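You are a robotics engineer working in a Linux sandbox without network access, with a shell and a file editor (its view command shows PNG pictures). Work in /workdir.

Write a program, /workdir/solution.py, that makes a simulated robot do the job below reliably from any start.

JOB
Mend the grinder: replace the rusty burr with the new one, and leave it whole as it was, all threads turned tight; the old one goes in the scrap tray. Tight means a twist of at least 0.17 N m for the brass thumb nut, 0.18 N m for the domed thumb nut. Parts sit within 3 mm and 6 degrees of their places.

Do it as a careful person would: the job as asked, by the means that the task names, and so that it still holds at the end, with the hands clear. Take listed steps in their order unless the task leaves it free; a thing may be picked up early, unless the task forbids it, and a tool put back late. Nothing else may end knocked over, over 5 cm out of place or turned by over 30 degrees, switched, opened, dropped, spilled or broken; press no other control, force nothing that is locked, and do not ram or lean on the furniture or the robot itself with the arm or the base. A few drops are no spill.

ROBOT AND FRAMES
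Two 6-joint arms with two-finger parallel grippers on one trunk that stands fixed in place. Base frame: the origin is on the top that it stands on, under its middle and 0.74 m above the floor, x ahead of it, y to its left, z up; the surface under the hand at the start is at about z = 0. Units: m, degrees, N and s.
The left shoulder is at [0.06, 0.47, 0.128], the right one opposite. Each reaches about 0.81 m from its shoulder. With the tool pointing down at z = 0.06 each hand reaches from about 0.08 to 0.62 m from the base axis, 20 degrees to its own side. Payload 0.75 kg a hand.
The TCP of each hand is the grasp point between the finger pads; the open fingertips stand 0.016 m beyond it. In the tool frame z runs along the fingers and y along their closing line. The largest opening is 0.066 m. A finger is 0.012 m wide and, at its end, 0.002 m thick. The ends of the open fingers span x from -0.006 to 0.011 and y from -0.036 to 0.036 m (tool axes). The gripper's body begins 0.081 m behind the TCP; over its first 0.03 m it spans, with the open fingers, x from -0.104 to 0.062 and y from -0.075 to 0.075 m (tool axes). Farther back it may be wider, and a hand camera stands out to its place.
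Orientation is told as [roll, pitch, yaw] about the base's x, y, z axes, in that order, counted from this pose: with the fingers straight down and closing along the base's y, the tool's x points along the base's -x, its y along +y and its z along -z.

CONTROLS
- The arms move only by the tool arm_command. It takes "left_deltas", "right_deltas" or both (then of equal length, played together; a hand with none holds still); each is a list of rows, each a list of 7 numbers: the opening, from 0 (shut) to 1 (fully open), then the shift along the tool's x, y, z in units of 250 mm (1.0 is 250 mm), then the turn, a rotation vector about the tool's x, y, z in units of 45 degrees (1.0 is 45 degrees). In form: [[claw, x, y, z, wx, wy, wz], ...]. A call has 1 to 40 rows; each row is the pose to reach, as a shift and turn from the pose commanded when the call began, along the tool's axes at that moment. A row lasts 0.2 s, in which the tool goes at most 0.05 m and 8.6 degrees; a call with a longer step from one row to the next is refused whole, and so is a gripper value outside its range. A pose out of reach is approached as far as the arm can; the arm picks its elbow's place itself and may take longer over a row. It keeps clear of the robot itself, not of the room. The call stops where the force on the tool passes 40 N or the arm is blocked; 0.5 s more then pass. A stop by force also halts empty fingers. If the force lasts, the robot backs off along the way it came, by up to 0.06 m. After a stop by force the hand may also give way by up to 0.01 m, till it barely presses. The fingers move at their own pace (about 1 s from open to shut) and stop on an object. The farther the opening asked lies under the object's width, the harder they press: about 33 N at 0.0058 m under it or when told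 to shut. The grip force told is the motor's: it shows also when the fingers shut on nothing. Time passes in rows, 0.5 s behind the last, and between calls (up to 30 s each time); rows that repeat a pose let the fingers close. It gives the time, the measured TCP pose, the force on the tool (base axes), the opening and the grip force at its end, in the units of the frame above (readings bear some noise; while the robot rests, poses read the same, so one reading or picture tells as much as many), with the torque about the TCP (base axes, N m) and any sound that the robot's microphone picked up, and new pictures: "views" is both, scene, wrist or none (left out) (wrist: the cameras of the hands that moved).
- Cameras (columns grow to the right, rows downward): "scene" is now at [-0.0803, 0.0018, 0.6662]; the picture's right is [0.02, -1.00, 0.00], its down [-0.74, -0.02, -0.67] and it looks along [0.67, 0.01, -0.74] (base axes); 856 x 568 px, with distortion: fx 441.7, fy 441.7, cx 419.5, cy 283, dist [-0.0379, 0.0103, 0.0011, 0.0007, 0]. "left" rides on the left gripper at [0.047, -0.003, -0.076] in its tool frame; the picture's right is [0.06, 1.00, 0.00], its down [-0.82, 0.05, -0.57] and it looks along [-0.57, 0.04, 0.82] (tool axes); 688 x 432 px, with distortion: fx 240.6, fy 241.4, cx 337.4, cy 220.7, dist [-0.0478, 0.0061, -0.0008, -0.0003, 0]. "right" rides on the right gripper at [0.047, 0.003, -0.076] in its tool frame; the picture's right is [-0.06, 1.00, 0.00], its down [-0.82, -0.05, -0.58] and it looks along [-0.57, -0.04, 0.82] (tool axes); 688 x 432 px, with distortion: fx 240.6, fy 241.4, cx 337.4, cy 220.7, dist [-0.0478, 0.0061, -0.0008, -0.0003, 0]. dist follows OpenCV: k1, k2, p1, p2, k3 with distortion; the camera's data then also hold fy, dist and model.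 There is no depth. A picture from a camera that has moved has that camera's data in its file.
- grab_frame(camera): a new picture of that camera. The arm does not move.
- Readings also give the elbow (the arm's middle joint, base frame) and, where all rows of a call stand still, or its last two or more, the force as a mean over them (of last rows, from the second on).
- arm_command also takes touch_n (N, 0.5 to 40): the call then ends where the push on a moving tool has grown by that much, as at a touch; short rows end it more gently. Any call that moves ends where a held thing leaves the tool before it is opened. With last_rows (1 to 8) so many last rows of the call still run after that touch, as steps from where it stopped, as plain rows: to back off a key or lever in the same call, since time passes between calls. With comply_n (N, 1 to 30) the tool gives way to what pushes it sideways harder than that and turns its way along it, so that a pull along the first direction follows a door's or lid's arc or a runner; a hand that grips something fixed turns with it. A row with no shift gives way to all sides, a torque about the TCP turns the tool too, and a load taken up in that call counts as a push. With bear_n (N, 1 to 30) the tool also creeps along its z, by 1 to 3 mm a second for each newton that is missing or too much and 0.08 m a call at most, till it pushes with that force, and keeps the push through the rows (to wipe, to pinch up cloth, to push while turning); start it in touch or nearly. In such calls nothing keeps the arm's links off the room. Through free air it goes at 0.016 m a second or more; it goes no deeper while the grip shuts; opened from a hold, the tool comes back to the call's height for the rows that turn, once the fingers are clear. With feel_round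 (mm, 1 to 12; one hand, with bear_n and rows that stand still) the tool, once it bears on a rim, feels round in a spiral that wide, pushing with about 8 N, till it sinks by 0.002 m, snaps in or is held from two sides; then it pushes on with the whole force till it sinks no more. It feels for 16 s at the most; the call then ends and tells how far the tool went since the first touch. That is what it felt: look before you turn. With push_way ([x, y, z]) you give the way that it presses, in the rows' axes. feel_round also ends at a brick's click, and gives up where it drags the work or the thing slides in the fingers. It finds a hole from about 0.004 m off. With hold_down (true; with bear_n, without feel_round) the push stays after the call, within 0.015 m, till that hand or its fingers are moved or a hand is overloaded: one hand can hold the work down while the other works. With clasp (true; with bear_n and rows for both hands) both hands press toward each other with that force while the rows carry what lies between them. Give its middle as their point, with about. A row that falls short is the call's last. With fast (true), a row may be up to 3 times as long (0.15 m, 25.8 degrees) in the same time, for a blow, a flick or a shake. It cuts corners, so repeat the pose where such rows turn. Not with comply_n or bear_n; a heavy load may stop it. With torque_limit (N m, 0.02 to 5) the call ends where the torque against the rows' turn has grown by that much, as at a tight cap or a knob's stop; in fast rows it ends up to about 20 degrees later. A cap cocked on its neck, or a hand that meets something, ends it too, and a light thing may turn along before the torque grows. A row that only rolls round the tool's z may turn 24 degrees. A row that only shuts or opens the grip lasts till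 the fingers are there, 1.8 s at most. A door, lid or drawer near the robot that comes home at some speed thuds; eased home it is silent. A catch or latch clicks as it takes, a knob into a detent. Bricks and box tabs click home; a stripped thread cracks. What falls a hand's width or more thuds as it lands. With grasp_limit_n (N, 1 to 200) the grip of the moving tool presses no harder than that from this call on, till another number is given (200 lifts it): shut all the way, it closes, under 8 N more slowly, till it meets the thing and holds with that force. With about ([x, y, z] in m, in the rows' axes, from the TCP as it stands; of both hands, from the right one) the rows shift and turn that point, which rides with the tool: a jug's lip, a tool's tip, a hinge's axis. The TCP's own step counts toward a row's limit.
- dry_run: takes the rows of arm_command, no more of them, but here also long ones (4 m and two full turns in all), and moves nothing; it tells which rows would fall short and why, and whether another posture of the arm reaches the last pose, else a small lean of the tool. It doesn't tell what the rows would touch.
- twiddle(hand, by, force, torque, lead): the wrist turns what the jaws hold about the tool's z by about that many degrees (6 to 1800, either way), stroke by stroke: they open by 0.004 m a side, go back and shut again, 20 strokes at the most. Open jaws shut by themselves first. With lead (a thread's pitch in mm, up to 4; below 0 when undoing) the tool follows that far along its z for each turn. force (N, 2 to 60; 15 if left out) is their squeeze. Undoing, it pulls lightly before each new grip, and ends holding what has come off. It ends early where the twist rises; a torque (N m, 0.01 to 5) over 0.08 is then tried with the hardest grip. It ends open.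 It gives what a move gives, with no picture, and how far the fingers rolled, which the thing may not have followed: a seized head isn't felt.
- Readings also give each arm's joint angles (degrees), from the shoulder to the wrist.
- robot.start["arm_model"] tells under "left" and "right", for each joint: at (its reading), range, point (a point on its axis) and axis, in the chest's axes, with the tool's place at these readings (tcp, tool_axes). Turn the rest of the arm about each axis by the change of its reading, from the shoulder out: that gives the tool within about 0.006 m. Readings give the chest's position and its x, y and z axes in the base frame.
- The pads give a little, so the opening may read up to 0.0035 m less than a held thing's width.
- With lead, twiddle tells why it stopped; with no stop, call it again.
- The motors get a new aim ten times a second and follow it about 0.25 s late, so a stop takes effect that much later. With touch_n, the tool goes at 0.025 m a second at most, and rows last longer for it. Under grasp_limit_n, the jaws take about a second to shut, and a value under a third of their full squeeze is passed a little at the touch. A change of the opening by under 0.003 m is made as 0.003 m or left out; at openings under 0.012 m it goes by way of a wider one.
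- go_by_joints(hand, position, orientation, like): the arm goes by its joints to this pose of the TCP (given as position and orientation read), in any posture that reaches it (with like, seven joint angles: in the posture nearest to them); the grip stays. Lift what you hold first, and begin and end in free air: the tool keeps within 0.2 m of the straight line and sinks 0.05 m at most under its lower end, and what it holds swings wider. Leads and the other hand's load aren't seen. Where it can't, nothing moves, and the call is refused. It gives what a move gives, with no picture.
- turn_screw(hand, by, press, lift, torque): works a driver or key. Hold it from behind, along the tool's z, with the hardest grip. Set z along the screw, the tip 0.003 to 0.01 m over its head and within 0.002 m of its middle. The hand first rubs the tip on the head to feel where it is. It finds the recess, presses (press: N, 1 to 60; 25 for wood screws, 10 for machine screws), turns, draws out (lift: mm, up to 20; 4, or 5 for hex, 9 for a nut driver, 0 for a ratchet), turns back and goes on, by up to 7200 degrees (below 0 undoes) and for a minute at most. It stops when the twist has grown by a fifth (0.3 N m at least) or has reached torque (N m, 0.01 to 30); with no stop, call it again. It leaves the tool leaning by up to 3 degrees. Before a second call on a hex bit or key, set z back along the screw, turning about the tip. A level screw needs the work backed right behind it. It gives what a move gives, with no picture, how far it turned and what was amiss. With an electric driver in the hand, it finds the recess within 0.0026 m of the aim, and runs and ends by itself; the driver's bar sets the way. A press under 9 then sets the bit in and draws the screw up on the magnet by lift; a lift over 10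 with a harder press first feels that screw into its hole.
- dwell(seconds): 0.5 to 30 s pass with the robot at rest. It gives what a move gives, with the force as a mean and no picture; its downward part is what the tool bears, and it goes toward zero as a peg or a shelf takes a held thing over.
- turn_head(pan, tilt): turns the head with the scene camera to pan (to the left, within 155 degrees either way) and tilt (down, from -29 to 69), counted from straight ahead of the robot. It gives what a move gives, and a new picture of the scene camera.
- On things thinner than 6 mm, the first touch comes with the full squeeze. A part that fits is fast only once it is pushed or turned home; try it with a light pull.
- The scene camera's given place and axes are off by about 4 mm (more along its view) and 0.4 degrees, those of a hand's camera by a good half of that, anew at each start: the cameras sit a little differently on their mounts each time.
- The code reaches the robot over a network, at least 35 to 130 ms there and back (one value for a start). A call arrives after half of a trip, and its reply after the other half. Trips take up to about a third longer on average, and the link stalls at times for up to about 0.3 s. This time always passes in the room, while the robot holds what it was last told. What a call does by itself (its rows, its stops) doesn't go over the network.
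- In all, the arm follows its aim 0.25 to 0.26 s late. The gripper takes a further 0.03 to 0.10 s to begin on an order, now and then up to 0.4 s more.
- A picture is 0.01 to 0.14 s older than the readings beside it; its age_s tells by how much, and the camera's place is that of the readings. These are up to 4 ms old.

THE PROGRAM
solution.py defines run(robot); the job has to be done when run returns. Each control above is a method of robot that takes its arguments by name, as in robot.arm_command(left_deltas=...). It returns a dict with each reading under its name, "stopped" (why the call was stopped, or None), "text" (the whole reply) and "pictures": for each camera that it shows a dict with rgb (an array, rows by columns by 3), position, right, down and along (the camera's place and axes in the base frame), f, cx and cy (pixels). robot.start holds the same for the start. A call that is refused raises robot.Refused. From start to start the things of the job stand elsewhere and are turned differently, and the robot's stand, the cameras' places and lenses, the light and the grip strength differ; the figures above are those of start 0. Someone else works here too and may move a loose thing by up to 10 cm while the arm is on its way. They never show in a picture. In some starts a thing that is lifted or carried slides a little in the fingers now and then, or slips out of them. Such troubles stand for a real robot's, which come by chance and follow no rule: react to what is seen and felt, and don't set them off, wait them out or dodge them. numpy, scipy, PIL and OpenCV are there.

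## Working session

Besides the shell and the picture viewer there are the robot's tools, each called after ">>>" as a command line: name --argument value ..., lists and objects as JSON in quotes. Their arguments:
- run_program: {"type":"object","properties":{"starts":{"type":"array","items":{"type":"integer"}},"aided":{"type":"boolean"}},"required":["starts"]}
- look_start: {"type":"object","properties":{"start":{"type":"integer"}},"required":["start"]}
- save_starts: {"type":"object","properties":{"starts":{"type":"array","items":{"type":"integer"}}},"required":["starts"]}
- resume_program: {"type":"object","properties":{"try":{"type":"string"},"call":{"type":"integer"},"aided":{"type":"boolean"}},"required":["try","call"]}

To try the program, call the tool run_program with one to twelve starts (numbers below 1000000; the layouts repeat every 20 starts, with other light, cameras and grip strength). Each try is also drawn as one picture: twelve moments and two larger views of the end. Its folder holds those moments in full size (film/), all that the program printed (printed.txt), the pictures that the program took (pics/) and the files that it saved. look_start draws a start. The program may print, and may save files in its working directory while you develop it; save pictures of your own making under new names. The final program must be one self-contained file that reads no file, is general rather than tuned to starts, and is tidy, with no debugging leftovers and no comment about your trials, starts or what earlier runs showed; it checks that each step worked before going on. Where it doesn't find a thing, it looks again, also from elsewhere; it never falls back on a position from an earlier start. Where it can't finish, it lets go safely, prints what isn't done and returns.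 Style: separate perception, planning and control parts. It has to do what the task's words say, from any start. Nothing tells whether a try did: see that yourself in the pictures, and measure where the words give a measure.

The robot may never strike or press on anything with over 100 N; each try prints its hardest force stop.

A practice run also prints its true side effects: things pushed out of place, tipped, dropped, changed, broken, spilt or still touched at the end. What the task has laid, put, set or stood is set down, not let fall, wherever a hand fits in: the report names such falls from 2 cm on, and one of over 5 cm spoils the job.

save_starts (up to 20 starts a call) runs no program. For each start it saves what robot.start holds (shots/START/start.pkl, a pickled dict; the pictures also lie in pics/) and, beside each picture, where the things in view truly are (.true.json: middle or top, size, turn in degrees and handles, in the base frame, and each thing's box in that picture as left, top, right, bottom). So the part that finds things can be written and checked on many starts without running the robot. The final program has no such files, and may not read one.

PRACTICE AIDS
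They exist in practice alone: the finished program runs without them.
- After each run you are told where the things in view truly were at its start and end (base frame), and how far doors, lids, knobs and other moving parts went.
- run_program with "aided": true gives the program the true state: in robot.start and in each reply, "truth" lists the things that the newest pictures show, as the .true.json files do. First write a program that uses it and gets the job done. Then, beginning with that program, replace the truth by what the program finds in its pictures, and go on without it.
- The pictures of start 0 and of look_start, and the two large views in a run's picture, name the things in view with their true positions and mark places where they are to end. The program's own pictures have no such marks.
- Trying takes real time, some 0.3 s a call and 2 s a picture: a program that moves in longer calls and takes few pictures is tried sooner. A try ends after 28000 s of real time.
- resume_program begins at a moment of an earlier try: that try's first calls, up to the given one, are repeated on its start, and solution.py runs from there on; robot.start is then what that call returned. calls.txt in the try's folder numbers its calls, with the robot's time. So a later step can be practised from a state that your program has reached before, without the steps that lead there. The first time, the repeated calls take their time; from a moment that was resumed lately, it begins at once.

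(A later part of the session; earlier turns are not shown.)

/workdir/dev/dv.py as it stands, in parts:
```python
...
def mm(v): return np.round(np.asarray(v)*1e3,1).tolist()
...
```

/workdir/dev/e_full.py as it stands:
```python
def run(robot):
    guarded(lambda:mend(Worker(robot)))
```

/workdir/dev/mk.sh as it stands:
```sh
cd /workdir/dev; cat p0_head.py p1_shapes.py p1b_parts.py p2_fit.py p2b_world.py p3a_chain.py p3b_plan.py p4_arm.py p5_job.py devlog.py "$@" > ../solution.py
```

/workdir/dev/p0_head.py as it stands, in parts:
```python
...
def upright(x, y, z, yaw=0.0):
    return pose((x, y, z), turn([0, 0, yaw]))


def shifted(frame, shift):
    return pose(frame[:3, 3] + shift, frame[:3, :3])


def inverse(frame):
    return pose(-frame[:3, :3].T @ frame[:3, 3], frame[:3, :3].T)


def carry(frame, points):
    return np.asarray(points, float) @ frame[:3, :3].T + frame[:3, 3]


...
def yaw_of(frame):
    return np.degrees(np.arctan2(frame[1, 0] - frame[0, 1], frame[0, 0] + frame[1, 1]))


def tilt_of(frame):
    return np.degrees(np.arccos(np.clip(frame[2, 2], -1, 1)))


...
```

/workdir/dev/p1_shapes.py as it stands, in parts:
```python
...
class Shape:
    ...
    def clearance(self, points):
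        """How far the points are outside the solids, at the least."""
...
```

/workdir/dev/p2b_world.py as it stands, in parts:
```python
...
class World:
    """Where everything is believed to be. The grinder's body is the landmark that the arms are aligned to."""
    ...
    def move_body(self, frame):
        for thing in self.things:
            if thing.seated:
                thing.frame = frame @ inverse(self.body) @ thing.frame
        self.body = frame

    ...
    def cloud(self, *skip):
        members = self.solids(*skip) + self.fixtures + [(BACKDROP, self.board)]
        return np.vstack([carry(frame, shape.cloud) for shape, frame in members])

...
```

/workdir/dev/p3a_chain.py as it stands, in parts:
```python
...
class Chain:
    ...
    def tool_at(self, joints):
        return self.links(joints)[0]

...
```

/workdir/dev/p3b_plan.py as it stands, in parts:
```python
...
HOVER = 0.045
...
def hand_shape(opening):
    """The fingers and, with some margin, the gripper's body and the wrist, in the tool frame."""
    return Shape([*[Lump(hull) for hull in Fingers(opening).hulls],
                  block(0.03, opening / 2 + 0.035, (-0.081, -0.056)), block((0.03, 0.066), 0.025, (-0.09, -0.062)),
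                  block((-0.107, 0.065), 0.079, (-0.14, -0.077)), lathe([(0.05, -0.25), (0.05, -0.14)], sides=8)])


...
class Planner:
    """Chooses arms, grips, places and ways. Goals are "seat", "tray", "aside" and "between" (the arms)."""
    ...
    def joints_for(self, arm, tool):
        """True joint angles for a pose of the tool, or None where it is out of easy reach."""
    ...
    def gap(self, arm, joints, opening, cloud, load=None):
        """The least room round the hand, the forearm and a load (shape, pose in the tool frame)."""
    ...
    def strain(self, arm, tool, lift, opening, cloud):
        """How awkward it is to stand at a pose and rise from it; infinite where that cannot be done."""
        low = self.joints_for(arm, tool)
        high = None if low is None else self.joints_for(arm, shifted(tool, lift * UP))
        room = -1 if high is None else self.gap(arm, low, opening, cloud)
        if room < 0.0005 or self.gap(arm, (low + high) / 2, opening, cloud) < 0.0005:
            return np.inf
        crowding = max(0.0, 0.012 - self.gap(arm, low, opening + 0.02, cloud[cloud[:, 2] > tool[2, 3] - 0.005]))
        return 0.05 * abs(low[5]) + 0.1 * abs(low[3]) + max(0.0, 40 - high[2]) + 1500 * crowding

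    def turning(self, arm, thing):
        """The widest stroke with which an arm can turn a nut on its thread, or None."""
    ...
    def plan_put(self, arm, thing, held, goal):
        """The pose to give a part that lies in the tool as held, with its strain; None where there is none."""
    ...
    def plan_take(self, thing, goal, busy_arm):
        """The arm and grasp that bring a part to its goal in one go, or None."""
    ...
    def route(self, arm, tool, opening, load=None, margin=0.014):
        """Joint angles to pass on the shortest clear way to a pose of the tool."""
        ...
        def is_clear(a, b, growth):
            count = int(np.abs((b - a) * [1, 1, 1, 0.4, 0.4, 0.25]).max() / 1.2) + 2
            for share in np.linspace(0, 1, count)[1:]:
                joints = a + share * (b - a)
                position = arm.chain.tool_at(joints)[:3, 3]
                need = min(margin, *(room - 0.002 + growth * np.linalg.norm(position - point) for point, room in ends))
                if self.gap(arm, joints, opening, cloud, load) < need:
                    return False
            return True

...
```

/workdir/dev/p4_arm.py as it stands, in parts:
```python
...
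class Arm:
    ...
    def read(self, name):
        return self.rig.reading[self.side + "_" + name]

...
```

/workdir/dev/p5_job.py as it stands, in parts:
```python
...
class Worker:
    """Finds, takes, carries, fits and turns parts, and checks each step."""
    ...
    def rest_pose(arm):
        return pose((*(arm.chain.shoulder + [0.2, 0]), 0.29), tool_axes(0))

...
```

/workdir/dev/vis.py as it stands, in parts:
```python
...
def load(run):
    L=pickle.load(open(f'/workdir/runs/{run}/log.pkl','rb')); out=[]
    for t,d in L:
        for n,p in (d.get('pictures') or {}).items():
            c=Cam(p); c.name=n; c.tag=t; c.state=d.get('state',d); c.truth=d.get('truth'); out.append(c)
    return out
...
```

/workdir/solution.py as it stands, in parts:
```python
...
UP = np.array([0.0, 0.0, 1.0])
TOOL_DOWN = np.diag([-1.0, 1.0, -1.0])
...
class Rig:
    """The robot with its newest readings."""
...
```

View /workdir/start0/pics/000_scene.png

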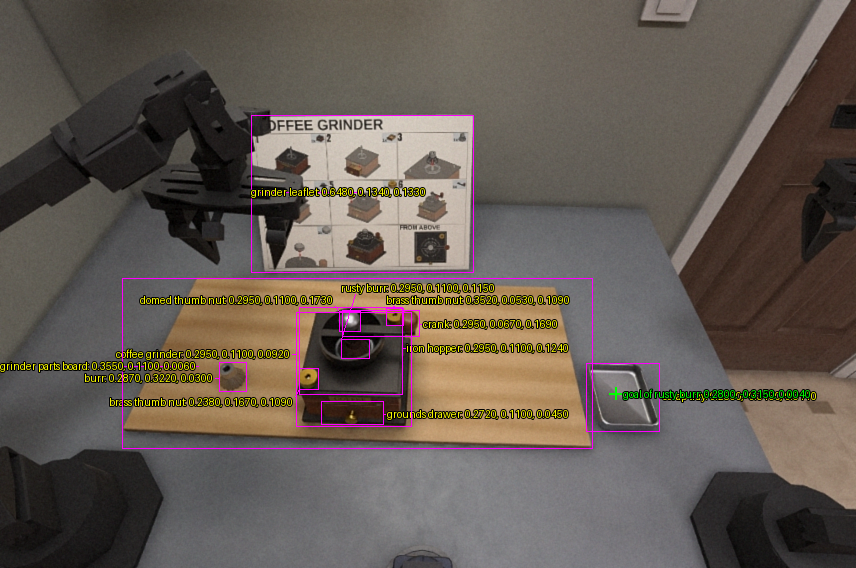

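```bash
cd /workdir/dev; time python t4.py '[1,17]' p 2>&1 | tail -40
```

```text
1 G [297.2, 6.4] [2.2, -3.6] B [4.4, -4.2] -0.4 T [-0.3, -2.5] [1.05, 0.96, 0.72] b [2.5, -4.2] [0.9, 0.5] [True, True]
   domed nut aside left lean 0 elbow 38 roll 90 -> 76 -5 [420.0, 130.0] -75 strain 14 (27, 180.0) via [220, 55] 6.5s
   crank aside left lean 0 elbow 37 roll -27 -> 94 37 [405.0, 205.0] 90 strain 15 None via [206, 57] 2.7s
   front brass nut aside left lean 0 elbow 82 roll 60 -> 103 -5 [405.0, 265.0] -30 strain 15 (-6, 75.0) via [195, 55] 4.4s
   rear brass nut aside right lean 0 elbow 59 roll 60 -> 78 3 [420.0, -140.0] 45 strain 16 (-5, 80.0) via [145, 56] 4.9s
   hopper aside right lean 10 elbow 40 roll -27 -> 122 -57 [300.0, -245.0] 0 strain 4 None via [238, 90] 1.1s
   rusty burr tray right lean 10 elbow 47 roll 4 -> 146 -2 [279.7, -417.5] -45 strain 0 None via [235, 70] 1.2s
   new burr seat right lean 10 elbow 95 roll -29 -> 47 4 [297.2, 6.4] -15 strain 0 None via [238, 225] 2.1s
   hopper seat right lean 10 elbow 120 roll -56 -> 40 -27 [297.2, 6.4] 0 strain 2 None via [238, 238] 1.9s
   front brass nut seat left lean 0 elbow 101 roll 0 -> 82 60 [240.6, 63.7] -6 strain 0 (-6, 75.0) via [190, 142] 3.5s
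   rear brass nut seat right lean 0 elbow 77 roll -2 -> 59 60 [353.9, -51.0] -5 strain 0 (-5, 80.0) via [140, 142] 1.8s
   crank seat left lean 0 elbow 92 roll 37 -> 37 -27 [297.2, 6.4] 0 strain 4 None via [206, 206] 1.5s
   domed nut seat left lean 0 elbow 74 roll -2 -> 38 90 [297.2, 6.4] -3 strain 2 (27, 180.0) via [215, 203] 2.1s
17 G [245.7, -32.7] [0.7, 7.3] B [-2.5, 8.5] 0.6 T [2.4, 5.4] [1.03, 0.91, 0.73] b [-1.5, 9.4] [1.0, 0.5] [True, True]
Traceback (most recent call last):
  File "/workdir/dev/t4.py", line 17, in <module>
    r=P.route(a,shifted(F@g,(th.kind.clear if goal=='seat' else .025)*UP),th.kind.girth,(th.kind.shape,inverse(g)))
  File "<string>", line 978, in route
dv.Trouble: the right arm has no clear way to [ 0.195 -0.23   0.056]
real	1m10.932s
user	1m31.728s
sys	0m0.266s
```

```bash
cd /workdir/dev; cat > t5.py <<'E'
from dv import *
import json,time
class Fake: pass
def setup(n):
    Fake.start=s=pickle.load(open('/workdir/shots/%d/start.pkl'%n,'rb')); rig=Rig(Fake); T={t['name']:t for t in json.load(open('/workdir/shots/%d/pics/000_scene.true.json'%n))['things']}
    W=World([a.chain.shoulder for a in rig.arms]); g=T['coffee grinder']['centre']; W.move_body(upright(g[0],g[1],.012)); W.board=upright(g[0]+.06,g[1],.012); W.tray=upright(*T['scrap tray']['centre'][:2],0,90)
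    W.new_burr.frame=upright(*T['burr']['centre'][:2],.012)
    return rig,W,Planner(W,rig.arms)
if __name__=='__main__':
    rig,W,P=setup(17); th=W.dome
    a,g=P.plan_take(th,'aside',None); print(a.side)
    j=P.joints_for(a,shifted(th.frame@g,th.kind.clear*UP)); th.frame=None; th.seated=False; st,F=P.plan_put(a,th,inverse(g),'aside'); a.joints=j
    print(st,F[:3,3]); cloud=W.cloud()
    tool=F@g; low=P.joints_for(a,tool); print(low, P.gap(a,low,.037,cloud), P.gap(a,low,.057,cloud[cloud[:,2]>tool[2,3]-.005]))
    e=P.joints_for(a,shifted(tool,.025*UP))
    for s in np.linspace(0,1,11):
        q=j+s*(e-j); print(q.round(),mm(a.chain.tool_at(q)[:3,3]),P.gap(a,q,.026,cloud,(th.kind.shape,inverse(g))))
E
python t5.py
```

```text
right
18.464433900317868 [ 0.39  -0.17   0.012]
[ 42.2573  25.3684  93.1552  -0.0177  61.5077 -24.4308] 0.0025059275216676898 0.0025059179728970857
[ 67.  22.  64.  -0.  94. -90.] [245.0, -40.0, 203.5] 0.012998486869037151
[ 64.  22.  67.  -0.  91. -83.] [263.6, -47.3, 188.3] 0.0030603520572185516
[ 62.  22.  69.  -0.  88. -77.] [281.6, -56.1, 173.1] 0.009635807015001774
[ 59.  23.  72.  -0.  85. -70.] [298.9, -66.3, 158.0] 0.0006151115521788597
[ 57.  23.  75.  -0.  82. -64.] [315.3, -77.8, 142.9] 0.007363881450146437
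[ 54.  23.  78.  -0.  80. -57.] [330.7, -90.5, 127.9] -0.0007217410020530224
[ 52.  23.  80.  -0.  77. -51.] [345.0, -104.5, 113.0] 0.004451147746294737
[ 50.  23.  83.  -0.  74. -44.] [358.2, -119.5, 98.3] 0.011255642399191856
[ 47.  23.  86.  -0.  71. -38.] [370.1, -135.5, 83.8] 0.013390067964792252
[ 45.  23.  89.  -0.  68. -31.] [380.8, -152.4, 69.5] 0.02300558239221573
[ 42.  23.  91.  -0.  65. -24.] [390.0, -170.0, 55.5] 0.006839968264102936
```

```bash
cd /workdir/dev; python - <<'E'
import re
s=open('p3b_plan.py').read()
s=s.replace('''        crowding = max(0.0, 0.012 - self.gap(arm, low, opening + 0.02, cloud[cloud[:, 2] > tool[2, 3] - 0.005]))
        return 0.05 * abs(low[5]) + 0.1 * abs(low[3]) + max(0.0, 40 - high[2]) + 1500 * crowding
''','''        beside = carry(inverse(tool), cloud[cloud[:, 2] > tool[2, 3] - 0.012])
        crowding = max(0.0, 0.015 - hand_shape(round(opening + 0.02, 3)).clearance(beside).min())
        return 0.05 * abs(low[5]) + 0.1 * abs(low[3]) + max(0.0, 40 - high[2]) + 1000 * crowding
''')
s=s.replace('''            for share in np.linspace(0, 1, count)[1:]:
                joints = a + share * (b - a)
''','''            for index in sorted(range(1, count), key=lambda index: -(index & -index)):
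                joints = a + index / (count - 1) * (b - a)
''')
open('p3b_plan.py','w').write(s)
E
cat > t6.py <<'E'
from t5 import *
import cProfile
def go(n,dx=0):
    rig,W,P=setup(n); busy=None; print('start',n)
    for th,goal in [(t,'aside') for t in W.things[:5]]+[(W.old_burr,'tray')]+[(t,'seat') for t in (W.new_burr,W.hopper,*W.nuts,W.crank,W.dome)]:
        t0=time.time(); p=P.plan_take(th,goal,busy)
        if p is None: print('  ',th.name,goal,'NONE'); th.frame=None; th.seated=False; continue
        a,g=p
        if busy is not a:
            if busy: busy.joints=P.route(busy,Worker.rest_pose(busy),.04)[-1]
            a.joints=P.joints_for(a,Worker.rest_pose(a))
        busy=a; tn=P.turning(a,th) if th.kind.thread else None; lift=th.kind.clear if th.seated else HOVER
        t1=time.time(); r0=P.route(a,shifted(th.frame@g,min(lift,.06)*UP),th.kind.opening)
        j=P.joints_for(a,shifted(th.frame@g,(lift if th.seated else .022)*UP)); th.frame=None; th.seated=False; st,F=P.plan_put(a,th,inverse(g),goal); a.joints=j
        t2=time.time(); r=P.route(a,shifted(F@g,(th.kind.clear if goal=='seat' else .025)*UP),th.kind.girth,(th.kind.shape,inverse(g)))
        th.frame=F; th.seated=goal=='seat'; a.joints=P.joints_for(a,shifted(F@g,(.022 if th.kind.thread and th.seated else .035)*UP))
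        z=lambda r:[round(a.chain.tool_at(x)[2,3]*1e3) for x in r]
        print('  ',th.name,goal,a.side,'lean %.0f'%tilt_of(g[:3,:3]@TOOL_DOWN),'el %.0f ro %.0f -> %.0f %.0f'%(j[2],j[5],r[-1][2],r[-1][5]),np.round(F[:2,3]*1e3),round(yaw_of(F)),'str %.0f'%st,tn and tn.sweep,z(r0),z(r),'%.0f %.0f %.0fs'%(t1-t0,t2-t1,time.time()-t2))
for n in eval(sys.argv[1]): go(n)
E
export OMP_NUM_THREADS=1 OPENBLAS_NUM_THREADS=1; (python t6.py '[17,0]' > /tmp/a.txt 2>&1 &  python t6.py '[6,16]' > /tmp/b.txt 2>&1; wait); cat /tmp/a.txt /tmp/b.txt
```

```text
start 17
   domed nut aside right lean 0 el 64 ro -90 -> 102 32 [ 375. -215.] -150 str 11 180.0 [203] [220, 55] 1 1 1s
   crank aside right lean 0 el 63 ro -23 -> 114 -57 [ 360. -275.] 0 str 14 None [180, 206] [206, 56] 1 1 0s
   front brass nut aside right lean 0 el 62 ro -100 -> 82 -42 [ 405. -140.] -90 str 11 80.0 [256, 142] [196, 195, 56] 2 2 1s
   rear brass nut aside right lean 0 el 82 ro -115 -> 138 -7 [ 270. -350.] -135 str 9 75.0 [155, 142] [145, 55] 1 2 0s
   hopper aside right lean 0 el 56 ro -23 -> 125 -35 [ 225. -230.] 0 str 2 None [209] [229, 89] 0 0 1s
   rusty burr tray right lean 0 el 59 ro 7 -> 149 2 [ 230. -465.] -60 str 0 None [214, 196] [233, 68] 0 1 0s
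   new burr seat left lean 10 el 104 ro -18 -> 41 -5 [245. -40.] 0 str 0 None [98] [215, 225] 1 0 1s
   hopper seat right lean 0 el 125 ro -35 -> 56 -23 [245. -40.] 0 str 1 None [109] [226, 237] 0 0 1s
   front brass nut seat right lean 0 el 82 ro -46 -> 62 -100 [188.  17.] -5 str 0 80.0 [240, 75] [217, 217, 142] 0 1 3s
   rear brass nut seat right lean 0 el 138 ro -0 -> 82 -115 [302. -97.] 7 str 0 75.0 [240, 76] [142, 142] 0 1 1s
   crank seat right lean 0 el 114 ro -57 -> 63 -23 [245. -40.] 0 str 1 None [166, 76] [206, 206] 0 0 1s
   domed nut seat right lean 0 el 102 ro 39 -> 64 -90 [245. -40.] 7 str 0 180.0 [205, 75] [217, 203] 0 0 1s
start 0
   domed nut aside left lean 0 el 76 ro 90 -> 134 50 [240. 280.] -30 str 11 180.0 [203] [203, 55] 1 1 0s
   crank aside left lean 0 el 76 ro -33 -> 77 -55 [465. 190.] 0 str 10 None [180, 206] [206, 56] 0 0 0s
   front brass nut aside left lean 0 el 106 ro 50 -> 141 -6 [270. 400.] -15 str 7 70.0 [181, 181, 142] [170, 55] 1 2 0s
   rear brass nut aside left lean 0 el 60 ro 50 -> 121 37 [300. 250.] 0 str 17 80.0 [156, 142] [170, 171, 56] 2 2 7s
   hopper aside left lean 0 el 69 ro -33 -> 99 -67 [435. 310.] 0 str 3 None [155, 209] [254, 89] 0 1 1s
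   rusty burr tray right lean 30 el 39 ro -9 -> 151 57 [ 280. -315.] -60 str 7 None [198] [235, 70] 1 0 0s
   new burr seat left lean 0 el 130 ro 3 -> 72 -3 [295. 110.] -30 str 0 None [96] [239, 223] 0 0 1s
   hopper seat left lean 0 el 99 ro -67 -> 69 -33 [295. 110.] 0 str 2 None [224, 109] [251, 237] 0 1 1s
   front brass nut seat left lean 0 el 142 ro 3 -> 106 50 [238. 167.] -9 str 0 70.0 [215, 76] [167, 142] 0 1 1s
   rear brass nut seat left lean 0 el 121 ro 27 -> 60 50 [352.  53.] 10 str 0 80.0 [165, 75] [168, 167, 142] 1 0 2s
   crank seat left lean 0 el 77 ro -55 -> 76 -33 [295. 110.] 0 str 2 None [166, 76] [206, 206] 0 0 1s
   domed nut seat left lean 0 el 134 ro 46 -> 76 90 [295. 110.] 3 str 0 180.0 [205, 75] [203, 203] 0 0 1s
start 6
   domed nut aside right lean 0 el 55 ro -90 -> 90 21 [ 420. -200.] -135 str 8 180.0 [203] [220, 56] 1 1 1s
   crank aside right lean 0 el 54 ro -29 -> 104 -61 [ 405. -275.] 0 str 3 None [206, 206] [206, 56] 0 1 0s
   front brass nut aside right lean 0 el 56 ro -105 -> 140 7 [ 255. -350.] -150 str 2 80.0 [256, 142] [245, 55] 2 2 1s
   rear brass nut aside right lean 0 el 73 ro -120 -> 89 -145 [ 465. -260.] 0 str 9 75.0 [155, 142] [171, 56] 1 1 0s
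   hopper aside right lean 0 el 45 ro -29 -> 117 -43 [ 285. -230.] 0 str 2 None [181, 209] [229, 89] 0 1 1s
   rusty burr tray right lean 0 el 50 ro 1 -> 140 1 [ 280. -465.] -60 str 0 None [214, 196] [234, 69] 0 1 0s
   new burr seat left lean 20 el 123 ro 10 -> 52 6 [295. -40.] -15 str 1 None [98] [240, 225] 1 0 1s
   hopper seat right lean 0 el 117 ro -43 -> 45 -29 [295. -40.] 0 str 1 None [109] [226, 237] 0 0 1s
   front brass nut seat right lean 0 el 140 ro 2 -> 56 -105 [238.  17.] -5 str 0 80.0 [215, 76] [242, 142] 0 1 3s
   rear brass nut seat right lean 0 el 89 ro -63 -> 73 -120 [352. -97.] 82 str 0 75.0 [240, 76] [168, 142] 0 1 1s
   crank seat right lean 0 el 105 ro -61 -> 54 -29 [295. -40.] 0 str 1 None [166, 76] [206, 206] 0 0 1s
   domed nut seat right lean 0 el 90 ro -23 -> 55 -90 [295. -40.] -44 str 0 180.0 [205, 76] [218, 203] 0 0 1s
start 16
   domed nut aside left lean 0 el 62 ro 90 -> 92 32 [435. 235.] -30 str 7 180.0 [203] [221, 56] 1 1 0s
   crank aside left lean 0 el 62 ro -30 -> 134 23 [300. 370.] 90 str 4 None [205, 206] [221, 56] 0 1 0s
   front brass nut aside left lean 0 el 95 ro 55 -> 103 -42 [420. 295.] -60 str 4 75.0 [181, 142] [195, 55] 1 1 0s
   rear brass nut aside left lean 0 el 37 ro 50 -> 86 31 [420. 175.] 0 str 10 75.0 [180, 142] [121, 56] 2 2 1s
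   hopper aside left lean 0 el 54 ro -30 -> 120 -46 [285. 250.] 0 str 2 None [205, 209] [229, 89] 0 1 1s
   rusty burr tray right lean 20 el 43 ro 7 -> 149 -9 [ 280. -365.] -30 str 1 None [198] [235, 70] 1 0 0s
   new burr seat left lean 0 el 53 ro 47 -> 58 0 [295.  60.] -60 str 0 None [96] [238, 223] 0 0 1s
   hopper seat left lean 0 el 120 ro -46 -> 54 -30 [295.  60.] 0 str 1 None [224, 109] [226, 237] 0 1 1s
   front brass nut seat left lean 0 el 104 ro -49 -> 95 55 [238. 117.] 7 str 0 75.0 [215, 75] [192, 142] 0 1 1s
   rear brass nut seat left lean 0 el 86 ro 39 -> 37 50 [352.   3.] -8 str 3 75.0 [190, 190, 76] [168, 142] 1 1 1s
   crank seat left lean 0 el 134 ro 23 -> 62 -30 [295.  60.] 0 str 1 None [141, 76] [206, 206] 0 0 1s
   domed nut seat left lean 0 el 93 ro 32 -> 62 90 [295.  60.] 0 str 0 180.0 [205, 76] [218, 203] 0 0 1s
```

```bash
cd /workdir/dev; sh mk.sh e_full.py; python -c "import ast;ast.parse(open('/workdir/solution.py').read())"
```

```text
(no output)
```

>>> run_program --starts '[0,1,6,16,17,2]' --aided true

```text
start 0: the program ran to its end; ended at 6 s after 3 calls; force stops 0; side effects: none; picture: runs/014_start0/film.png
truly, at the start (base frame, m): grounds drawer middle [0.272, 0.11, 0.045], turned -90.0 degrees; burr middle [0.287, 0.322, 0.03], turned -175.0 degrees; iron hopper middle [0.295, 0.11, 0.124], turned -90.0 degrees; crank middle [0.295, 0.067, 0.169], turned -90.0 degrees; brass thumb nut middle [0.238, 0.167, 0.109], turned -90.0 degrees; brass thumb nut middle [0.352, 0.053, 0.109], turned -90.0 degrees; domed thumb nut middle [0.295, 0.11, 0.173], turned -90.0 degrees; rusty burr middle [0.295, 0.11, 0.115], turned -90.0 degrees; scrap top [0.28, -0.315, 0.004], turned -90.0 degrees; coffee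 grinder middle [0.295, 0.11, 0.092], turned -90.0 degrees; grinder parts board middle [0.355, 0.11, 0.006], turned -90.0 degrees; scrap tray middle [0.28, -0.315, 0.011], turned -90.0 degrees; grinder leaflet middle [0.648, 0.134, 0.133], turned -87.0 degrees
truly, at the end (base frame, m): grounds drawer middle [0.272, 0.11, 0.045], turned -90.0 degrees; burr middle [0.287, 0.322, 0.03], turned -175.0 degrees; iron hopper middle [0.295, 0.11, 0.124], turned -90.0 degrees; crank middle [0.295, 0.067, 0.169], turned -90.0 degrees; brass thumb nut middle [0.238, 0.167, 0.109], turned -90.0 degrees; brass thumb nut middle [0.352, 0.053, 0.109], turned -90.0 degrees; domed thumb nut middle [0.295, 0.11, 0.173], turned -90.0 degrees; rusty burr middle [0.295, 0.11, 0.115], turned -90.0 degrees; scrap top [0.28, -0.315, 0.004], turned -90.0 degrees; scrap tray middle [0.28, -0.315, 0.011], turned -90.0 degrees; coffee grinder middle [0.295, 0.11, 0.092], turned -90.0 degrees
FAILED at call 3 Trouble("the right hand's camera does not find the grinder")
cpu 8

start 1: the program ran to its end; ended at 10 s after 3 calls; force stops 0; side effects: none; picture: runs/014_start1/film.png
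truly, at the start (base frame, m): grounds drawer middle [0.271, 0.01, 0.045], turned -90.0 degrees; burr middle [0.348, -0.119, 0.03], turned -44.0 degrees; iron hopper middle [0.295, 0.01, 0.124], turned -90.0 degrees; crank middle [0.295, -0.033, 0.169], turned -90.0 degrees; brass thumb nut middle [0.238, 0.067, 0.109], turned -90.0 degrees; brass thumb nut middle [0.352, -0.047, 0.109], turned -90.0 degrees; domed thumb nut middle [0.295, 0.01, 0.173], turned -90.0 degrees; rusty burr middle [0.295, 0.01, 0.115], turned -90.0 degrees; scrap top [0.28, -0.415, 0.004], turned -90.0 degrees; coffee grinder middle [0.295, 0.01, 0.092], turned -90.0 degrees; grinder parts board middle [0.355, 0.01, 0.006], turned -90.0 degrees; scrap tray middle [0.28, -0.415, 0.011], turned -90.0 degrees; grinder leaflet middle [0.672, -0.104, 0.133], turned -90.0 degrees
truly, at the end (base frame, m): grounds drawer middle [0.271, 0.01, 0.045], turned -90.0 degrees; burr middle [0.348, -0.119, 0.03], turned -44.0 degrees; iron hopper middle [0.295, 0.01, 0.124], turned -90.0 degrees; crank middle [0.295, -0.033, 0.169], turned -90.0 degrees; brass thumb nut middle [0.238, 0.067, 0.109], turned -90.0 degrees; brass thumb nut middle [0.352, -0.047, 0.109], turned -90.0 degrees; domed thumb nut middle [0.295, 0.01, 0.173], turned -90.0 degrees; rusty burr middle [0.295, 0.01, 0.115], turned -90.0 degrees; scrap top [0.28, -0.415, 0.004], turned -90.0 degrees; scrap tray middle [0.28, -0.415, 0.011], turned -90.0 degrees
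FAILED at call 3 Trouble("the right hand's camera does not find the grinder")
cpu 8

start 6: the program ran to its end; ended at 154 s after 100 calls; force stops 0; side effects: none; picture: runs/014_start6/film.png
truly, at the start (base frame, m): grounds drawer middle [0.272, -0.04, 0.045], turned -90.0 degrees; burr middle [0.3, 0.172, 0.03], turned -88.0 degrees; iron hopper middle [0.295, -0.04, 0.124], turned -90.0 degrees; crank middle [0.295, -0.083, 0.169], turned -90.0 degrees; brass thumb nut middle [0.238, 0.017, 0.109], turned -90.0 degrees; brass thumb nut middle [0.352, -0.097, 0.109], turned -90.0 degrees; domed thumb nut middle [0.295, -0.04, 0.173], turned -90.0 degrees; rusty burr middle [0.295, -0.04, 0.115], turned -90.0 degrees; scrap top [0.28, -0.465, 0.004], turned -90.0 degrees; scrap tray middle [0.28, -0.465, 0.011], turned -90.0 degrees; coffee grinder middle [0.295, -0.04, 0.092], turned -90.0 degrees; grinder parts board middle [0.355, -0.04, 0.006], turned -90.0 degrees
truly, at the end (base frame, m): grounds drawer middle [0.271, -0.04, 0.045], turned -90.0 degrees; burr middle [0.3, 0.172, 0.03], turned -88.0 degrees; iron hopper middle [0.294, -0.04, 0.124], turned -90.0 degrees; crank middle [0.294, -0.083, 0.169], turned -90.0 degrees; brass thumb nut middle [0.237, 0.017, 0.109], turned -90.0 degrees; brass thumb nut middle [0.351, -0.097, 0.109], turned -90.0 degrees; domed thumb nut middle [0.294, -0.04, 0.173], turned -90.0 degrees; rusty burr middle [0.294, -0.04, 0.115], turned -90.0 degrees; scrap top [0.28, -0.465, 0.004], turned -90.0 degrees; coffee grinder middle [0.294, -0.04, 0.092], turned -90.0 degrees; grinder parts board middle [0.355, -0.04, 0.006], turned -90.0 degrees; scrap tray middle [0.28, -0.465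, 0.011], turned -90.0 degrees
the domed nut has come off its thread
FAILED at call 100 Trouble('the domed nut was not found')
cpu 21

start 16: the program ran to its end; ended at 19 s after 4 calls; force stops 0; side effects: none; picture: runs/014_start16/film.png
truly, at the start (base frame, m): grounds drawer middle [0.272, 0.06, 0.045], turned -90.0 degrees; burr middle [0.43, 0.068, 0.03], turned -137.0 degrees; iron hopper middle [0.295, 0.06, 0.124], turned -90.0 degrees; crank middle [0.295, 0.017, 0.169], turned -90.0 degrees; brass thumb nut middle [0.238, 0.117, 0.109], turned -90.0 degrees; brass thumb nut middle [0.352, 0.003, 0.109], turned -90.0 degrees; domed thumb nut middle [0.295, 0.06, 0.173], turned -90.0 degrees; rusty burr middle [0.295, 0.06, 0.115], turned -90.0 degrees; scrap top [0.28, -0.365, 0.004], turned -90.0 degrees; coffee grinder middle [0.295, 0.06, 0.092], turned -90.0 degrees; grinder parts board middle [0.355, 0.06, 0.006], turned -90.0 degrees; scrap tray middle [0.28, -0.365, 0.011], turned -90.0 degrees; grinder leaflet middle [0.661, -0.009, 0.133], turned -95.0 degrees
truly, at the end (base frame, m): grounds drawer middle [0.272, 0.06, 0.045], turned -90.0 degrees; burr middle [0.43, 0.068, 0.03], turned -137.0 degrees; iron hopper middle [0.295, 0.06, 0.124], turned -90.0 degrees; crank middle [0.295, 0.017, 0.169], turned -90.0 degrees; brass thumb nut middle [0.238, 0.117, 0.109], turned -90.0 degrees; brass thumb nut middle [0.352, 0.003, 0.109], turned -90.0 degrees; domed thumb nut middle [0.295, 0.06, 0.173], turned -90.0 degrees; rusty burr middle [0.295, 0.06, 0.115], turned -90.0 degrees; scrap top [0.28, -0.365, 0.004], turned -90.0 degrees; scrap tray middle [0.28, -0.365, 0.011], turned -90.0 degrees
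FAILED at call 4 Trouble("the right hand's camera does not find the grinder")
cpu 8

start 17: the program ran to its end; ended at 348 s after 169 calls; force stops 0; side effects: cm nut0 is still touched; picture: runs/014_start17/film.png
truly, at the start (base frame, m): grounds drawer middle [0.222, -0.04, 0.045], turned -90.0 degrees; burr middle [0.273, 0.1, 0.03], turned 38.0 degrees; iron hopper middle [0.245, -0.04, 0.124], turned -90.0 degrees; crank middle [0.245, -0.083, 0.169], turned -90.0 degrees; brass thumb nut middle [0.188, 0.017, 0.109], turned -90.0 degrees; brass thumb nut middle [0.302, -0.097, 0.109], turned -90.0 degrees; domed thumb nut middle [0.245, -0.04, 0.173], turned -90.0 degrees; rusty burr middle [0.245, -0.04, 0.115], turned -90.0 degrees; scrap top [0.23, -0.465, 0.004], turned -90.0 degrees; coffee grinder middle [0.245, -0.04, 0.092], turned -90.0 degrees; scrap tray middle [0.23, -0.465, 0.011], turned -90.0 degrees; grinder parts board middle [0.305, -0.04, 0.006], turned -90.0 degrees; grinder leaflet middle [0.608, -0.054, 0.133], turned -93.0 degrees
truly, at the end (base frame, m): grounds drawer middle [0.221, -0.04, 0.045], turned -90.0 degrees; burr middle [0.273, 0.1, 0.03], turned 38.0 degrees; iron hopper middle [0.245, -0.04, 0.124], turned -90.0 degrees; crank middle [0.225, -0.326, 0.03], turned -89.0 degrees; brass thumb nut middle [0.188, 0.015, 0.128], turned -4.0 degrees; brass thumb nut middle [0.302, -0.097, 0.109], turned -90.0 degrees; domed thumb nut middle [0.196, -0.238, 0.022], turned 76.0 degrees; rusty burr middle [0.245, -0.04, 0.115], turned -90.0 degrees; scrap top [0.23, -0.465, 0.004], turned -90.0 degrees; coffee grinder middle [0.245, -0.04, 0.092], turned -90.0 degrees; grinder parts board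 middle [0.305, -0.04, 0.006], turned -90.0 degrees; grinder leaflet middle [0.608, -0.054, 0.133], turned -93.0 degrees
FAILED at call 169 Trouble('the right arm has no clear way to [ 0.18  -0.184  0.053]')
cpu 42

start 2: the program ran to its end; ended at 19 s after 4 calls; force stops 0; side effects: none; picture: runs/014_start2/film.png
truly, at the start (base frame, m): grounds drawer middle [0.272, 0.06, 0.045], turned -90.0 degrees; burr middle [0.329, -0.094, 0.03], turned -141.0 degrees; iron hopper middle [0.295, 0.06, 0.124], turned -90.0 degrees; crank middle [0.295, 0.017, 0.169], turned -90.0 degrees; brass thumb nut middle [0.238, 0.117, 0.109], turned -90.0 degrees; brass thumb nut middle [0.352, 0.003, 0.109], turned -90.0 degrees; domed thumb nut middle [0.295, 0.06, 0.173], turned -90.0 degrees; rusty burr middle [0.295, 0.06, 0.115], turned -90.0 degrees; scrap top [0.28, -0.365, 0.004], turned -90.0 degrees; coffee grinder middle [0.295, 0.06, 0.092], turned -90.0 degrees; grinder parts board middle [0.355, 0.06, 0.006], turned -90.0 degrees; scrap tray middle [0.28, -0.365, 0.011], turned -90.0 degrees; grinder leaflet middle [0.652, 0.102, 0.133], turned -96.0 degrees
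truly, at the end (base frame, m): grounds drawer middle [0.272, 0.06, 0.045], turned -90.0 degrees; burr middle [0.329, -0.094, 0.03], turned -141.0 degrees; iron hopper middle [0.295, 0.06, 0.124], turned -90.0 degrees; crank middle [0.295, 0.017, 0.169], turned -90.0 degrees; brass thumb nut middle [0.238, 0.117, 0.109], turned -90.0 degrees; brass thumb nut middle [0.352, 0.003, 0.109], turned -90.0 degrees; domed thumb nut middle [0.295, 0.06, 0.173], turned -90.0 degrees; rusty burr middle [0.295, 0.06, 0.115], turned -90.0 degrees; scrap top [0.28, -0.365, 0.004], turned -90.0 degrees; scrap tray middle [0.28, -0.365, 0.011], turned -90.0 degrees
FAILED at call 4 Trouble("the right hand's camera does not find the grinder")
cpu 8
```

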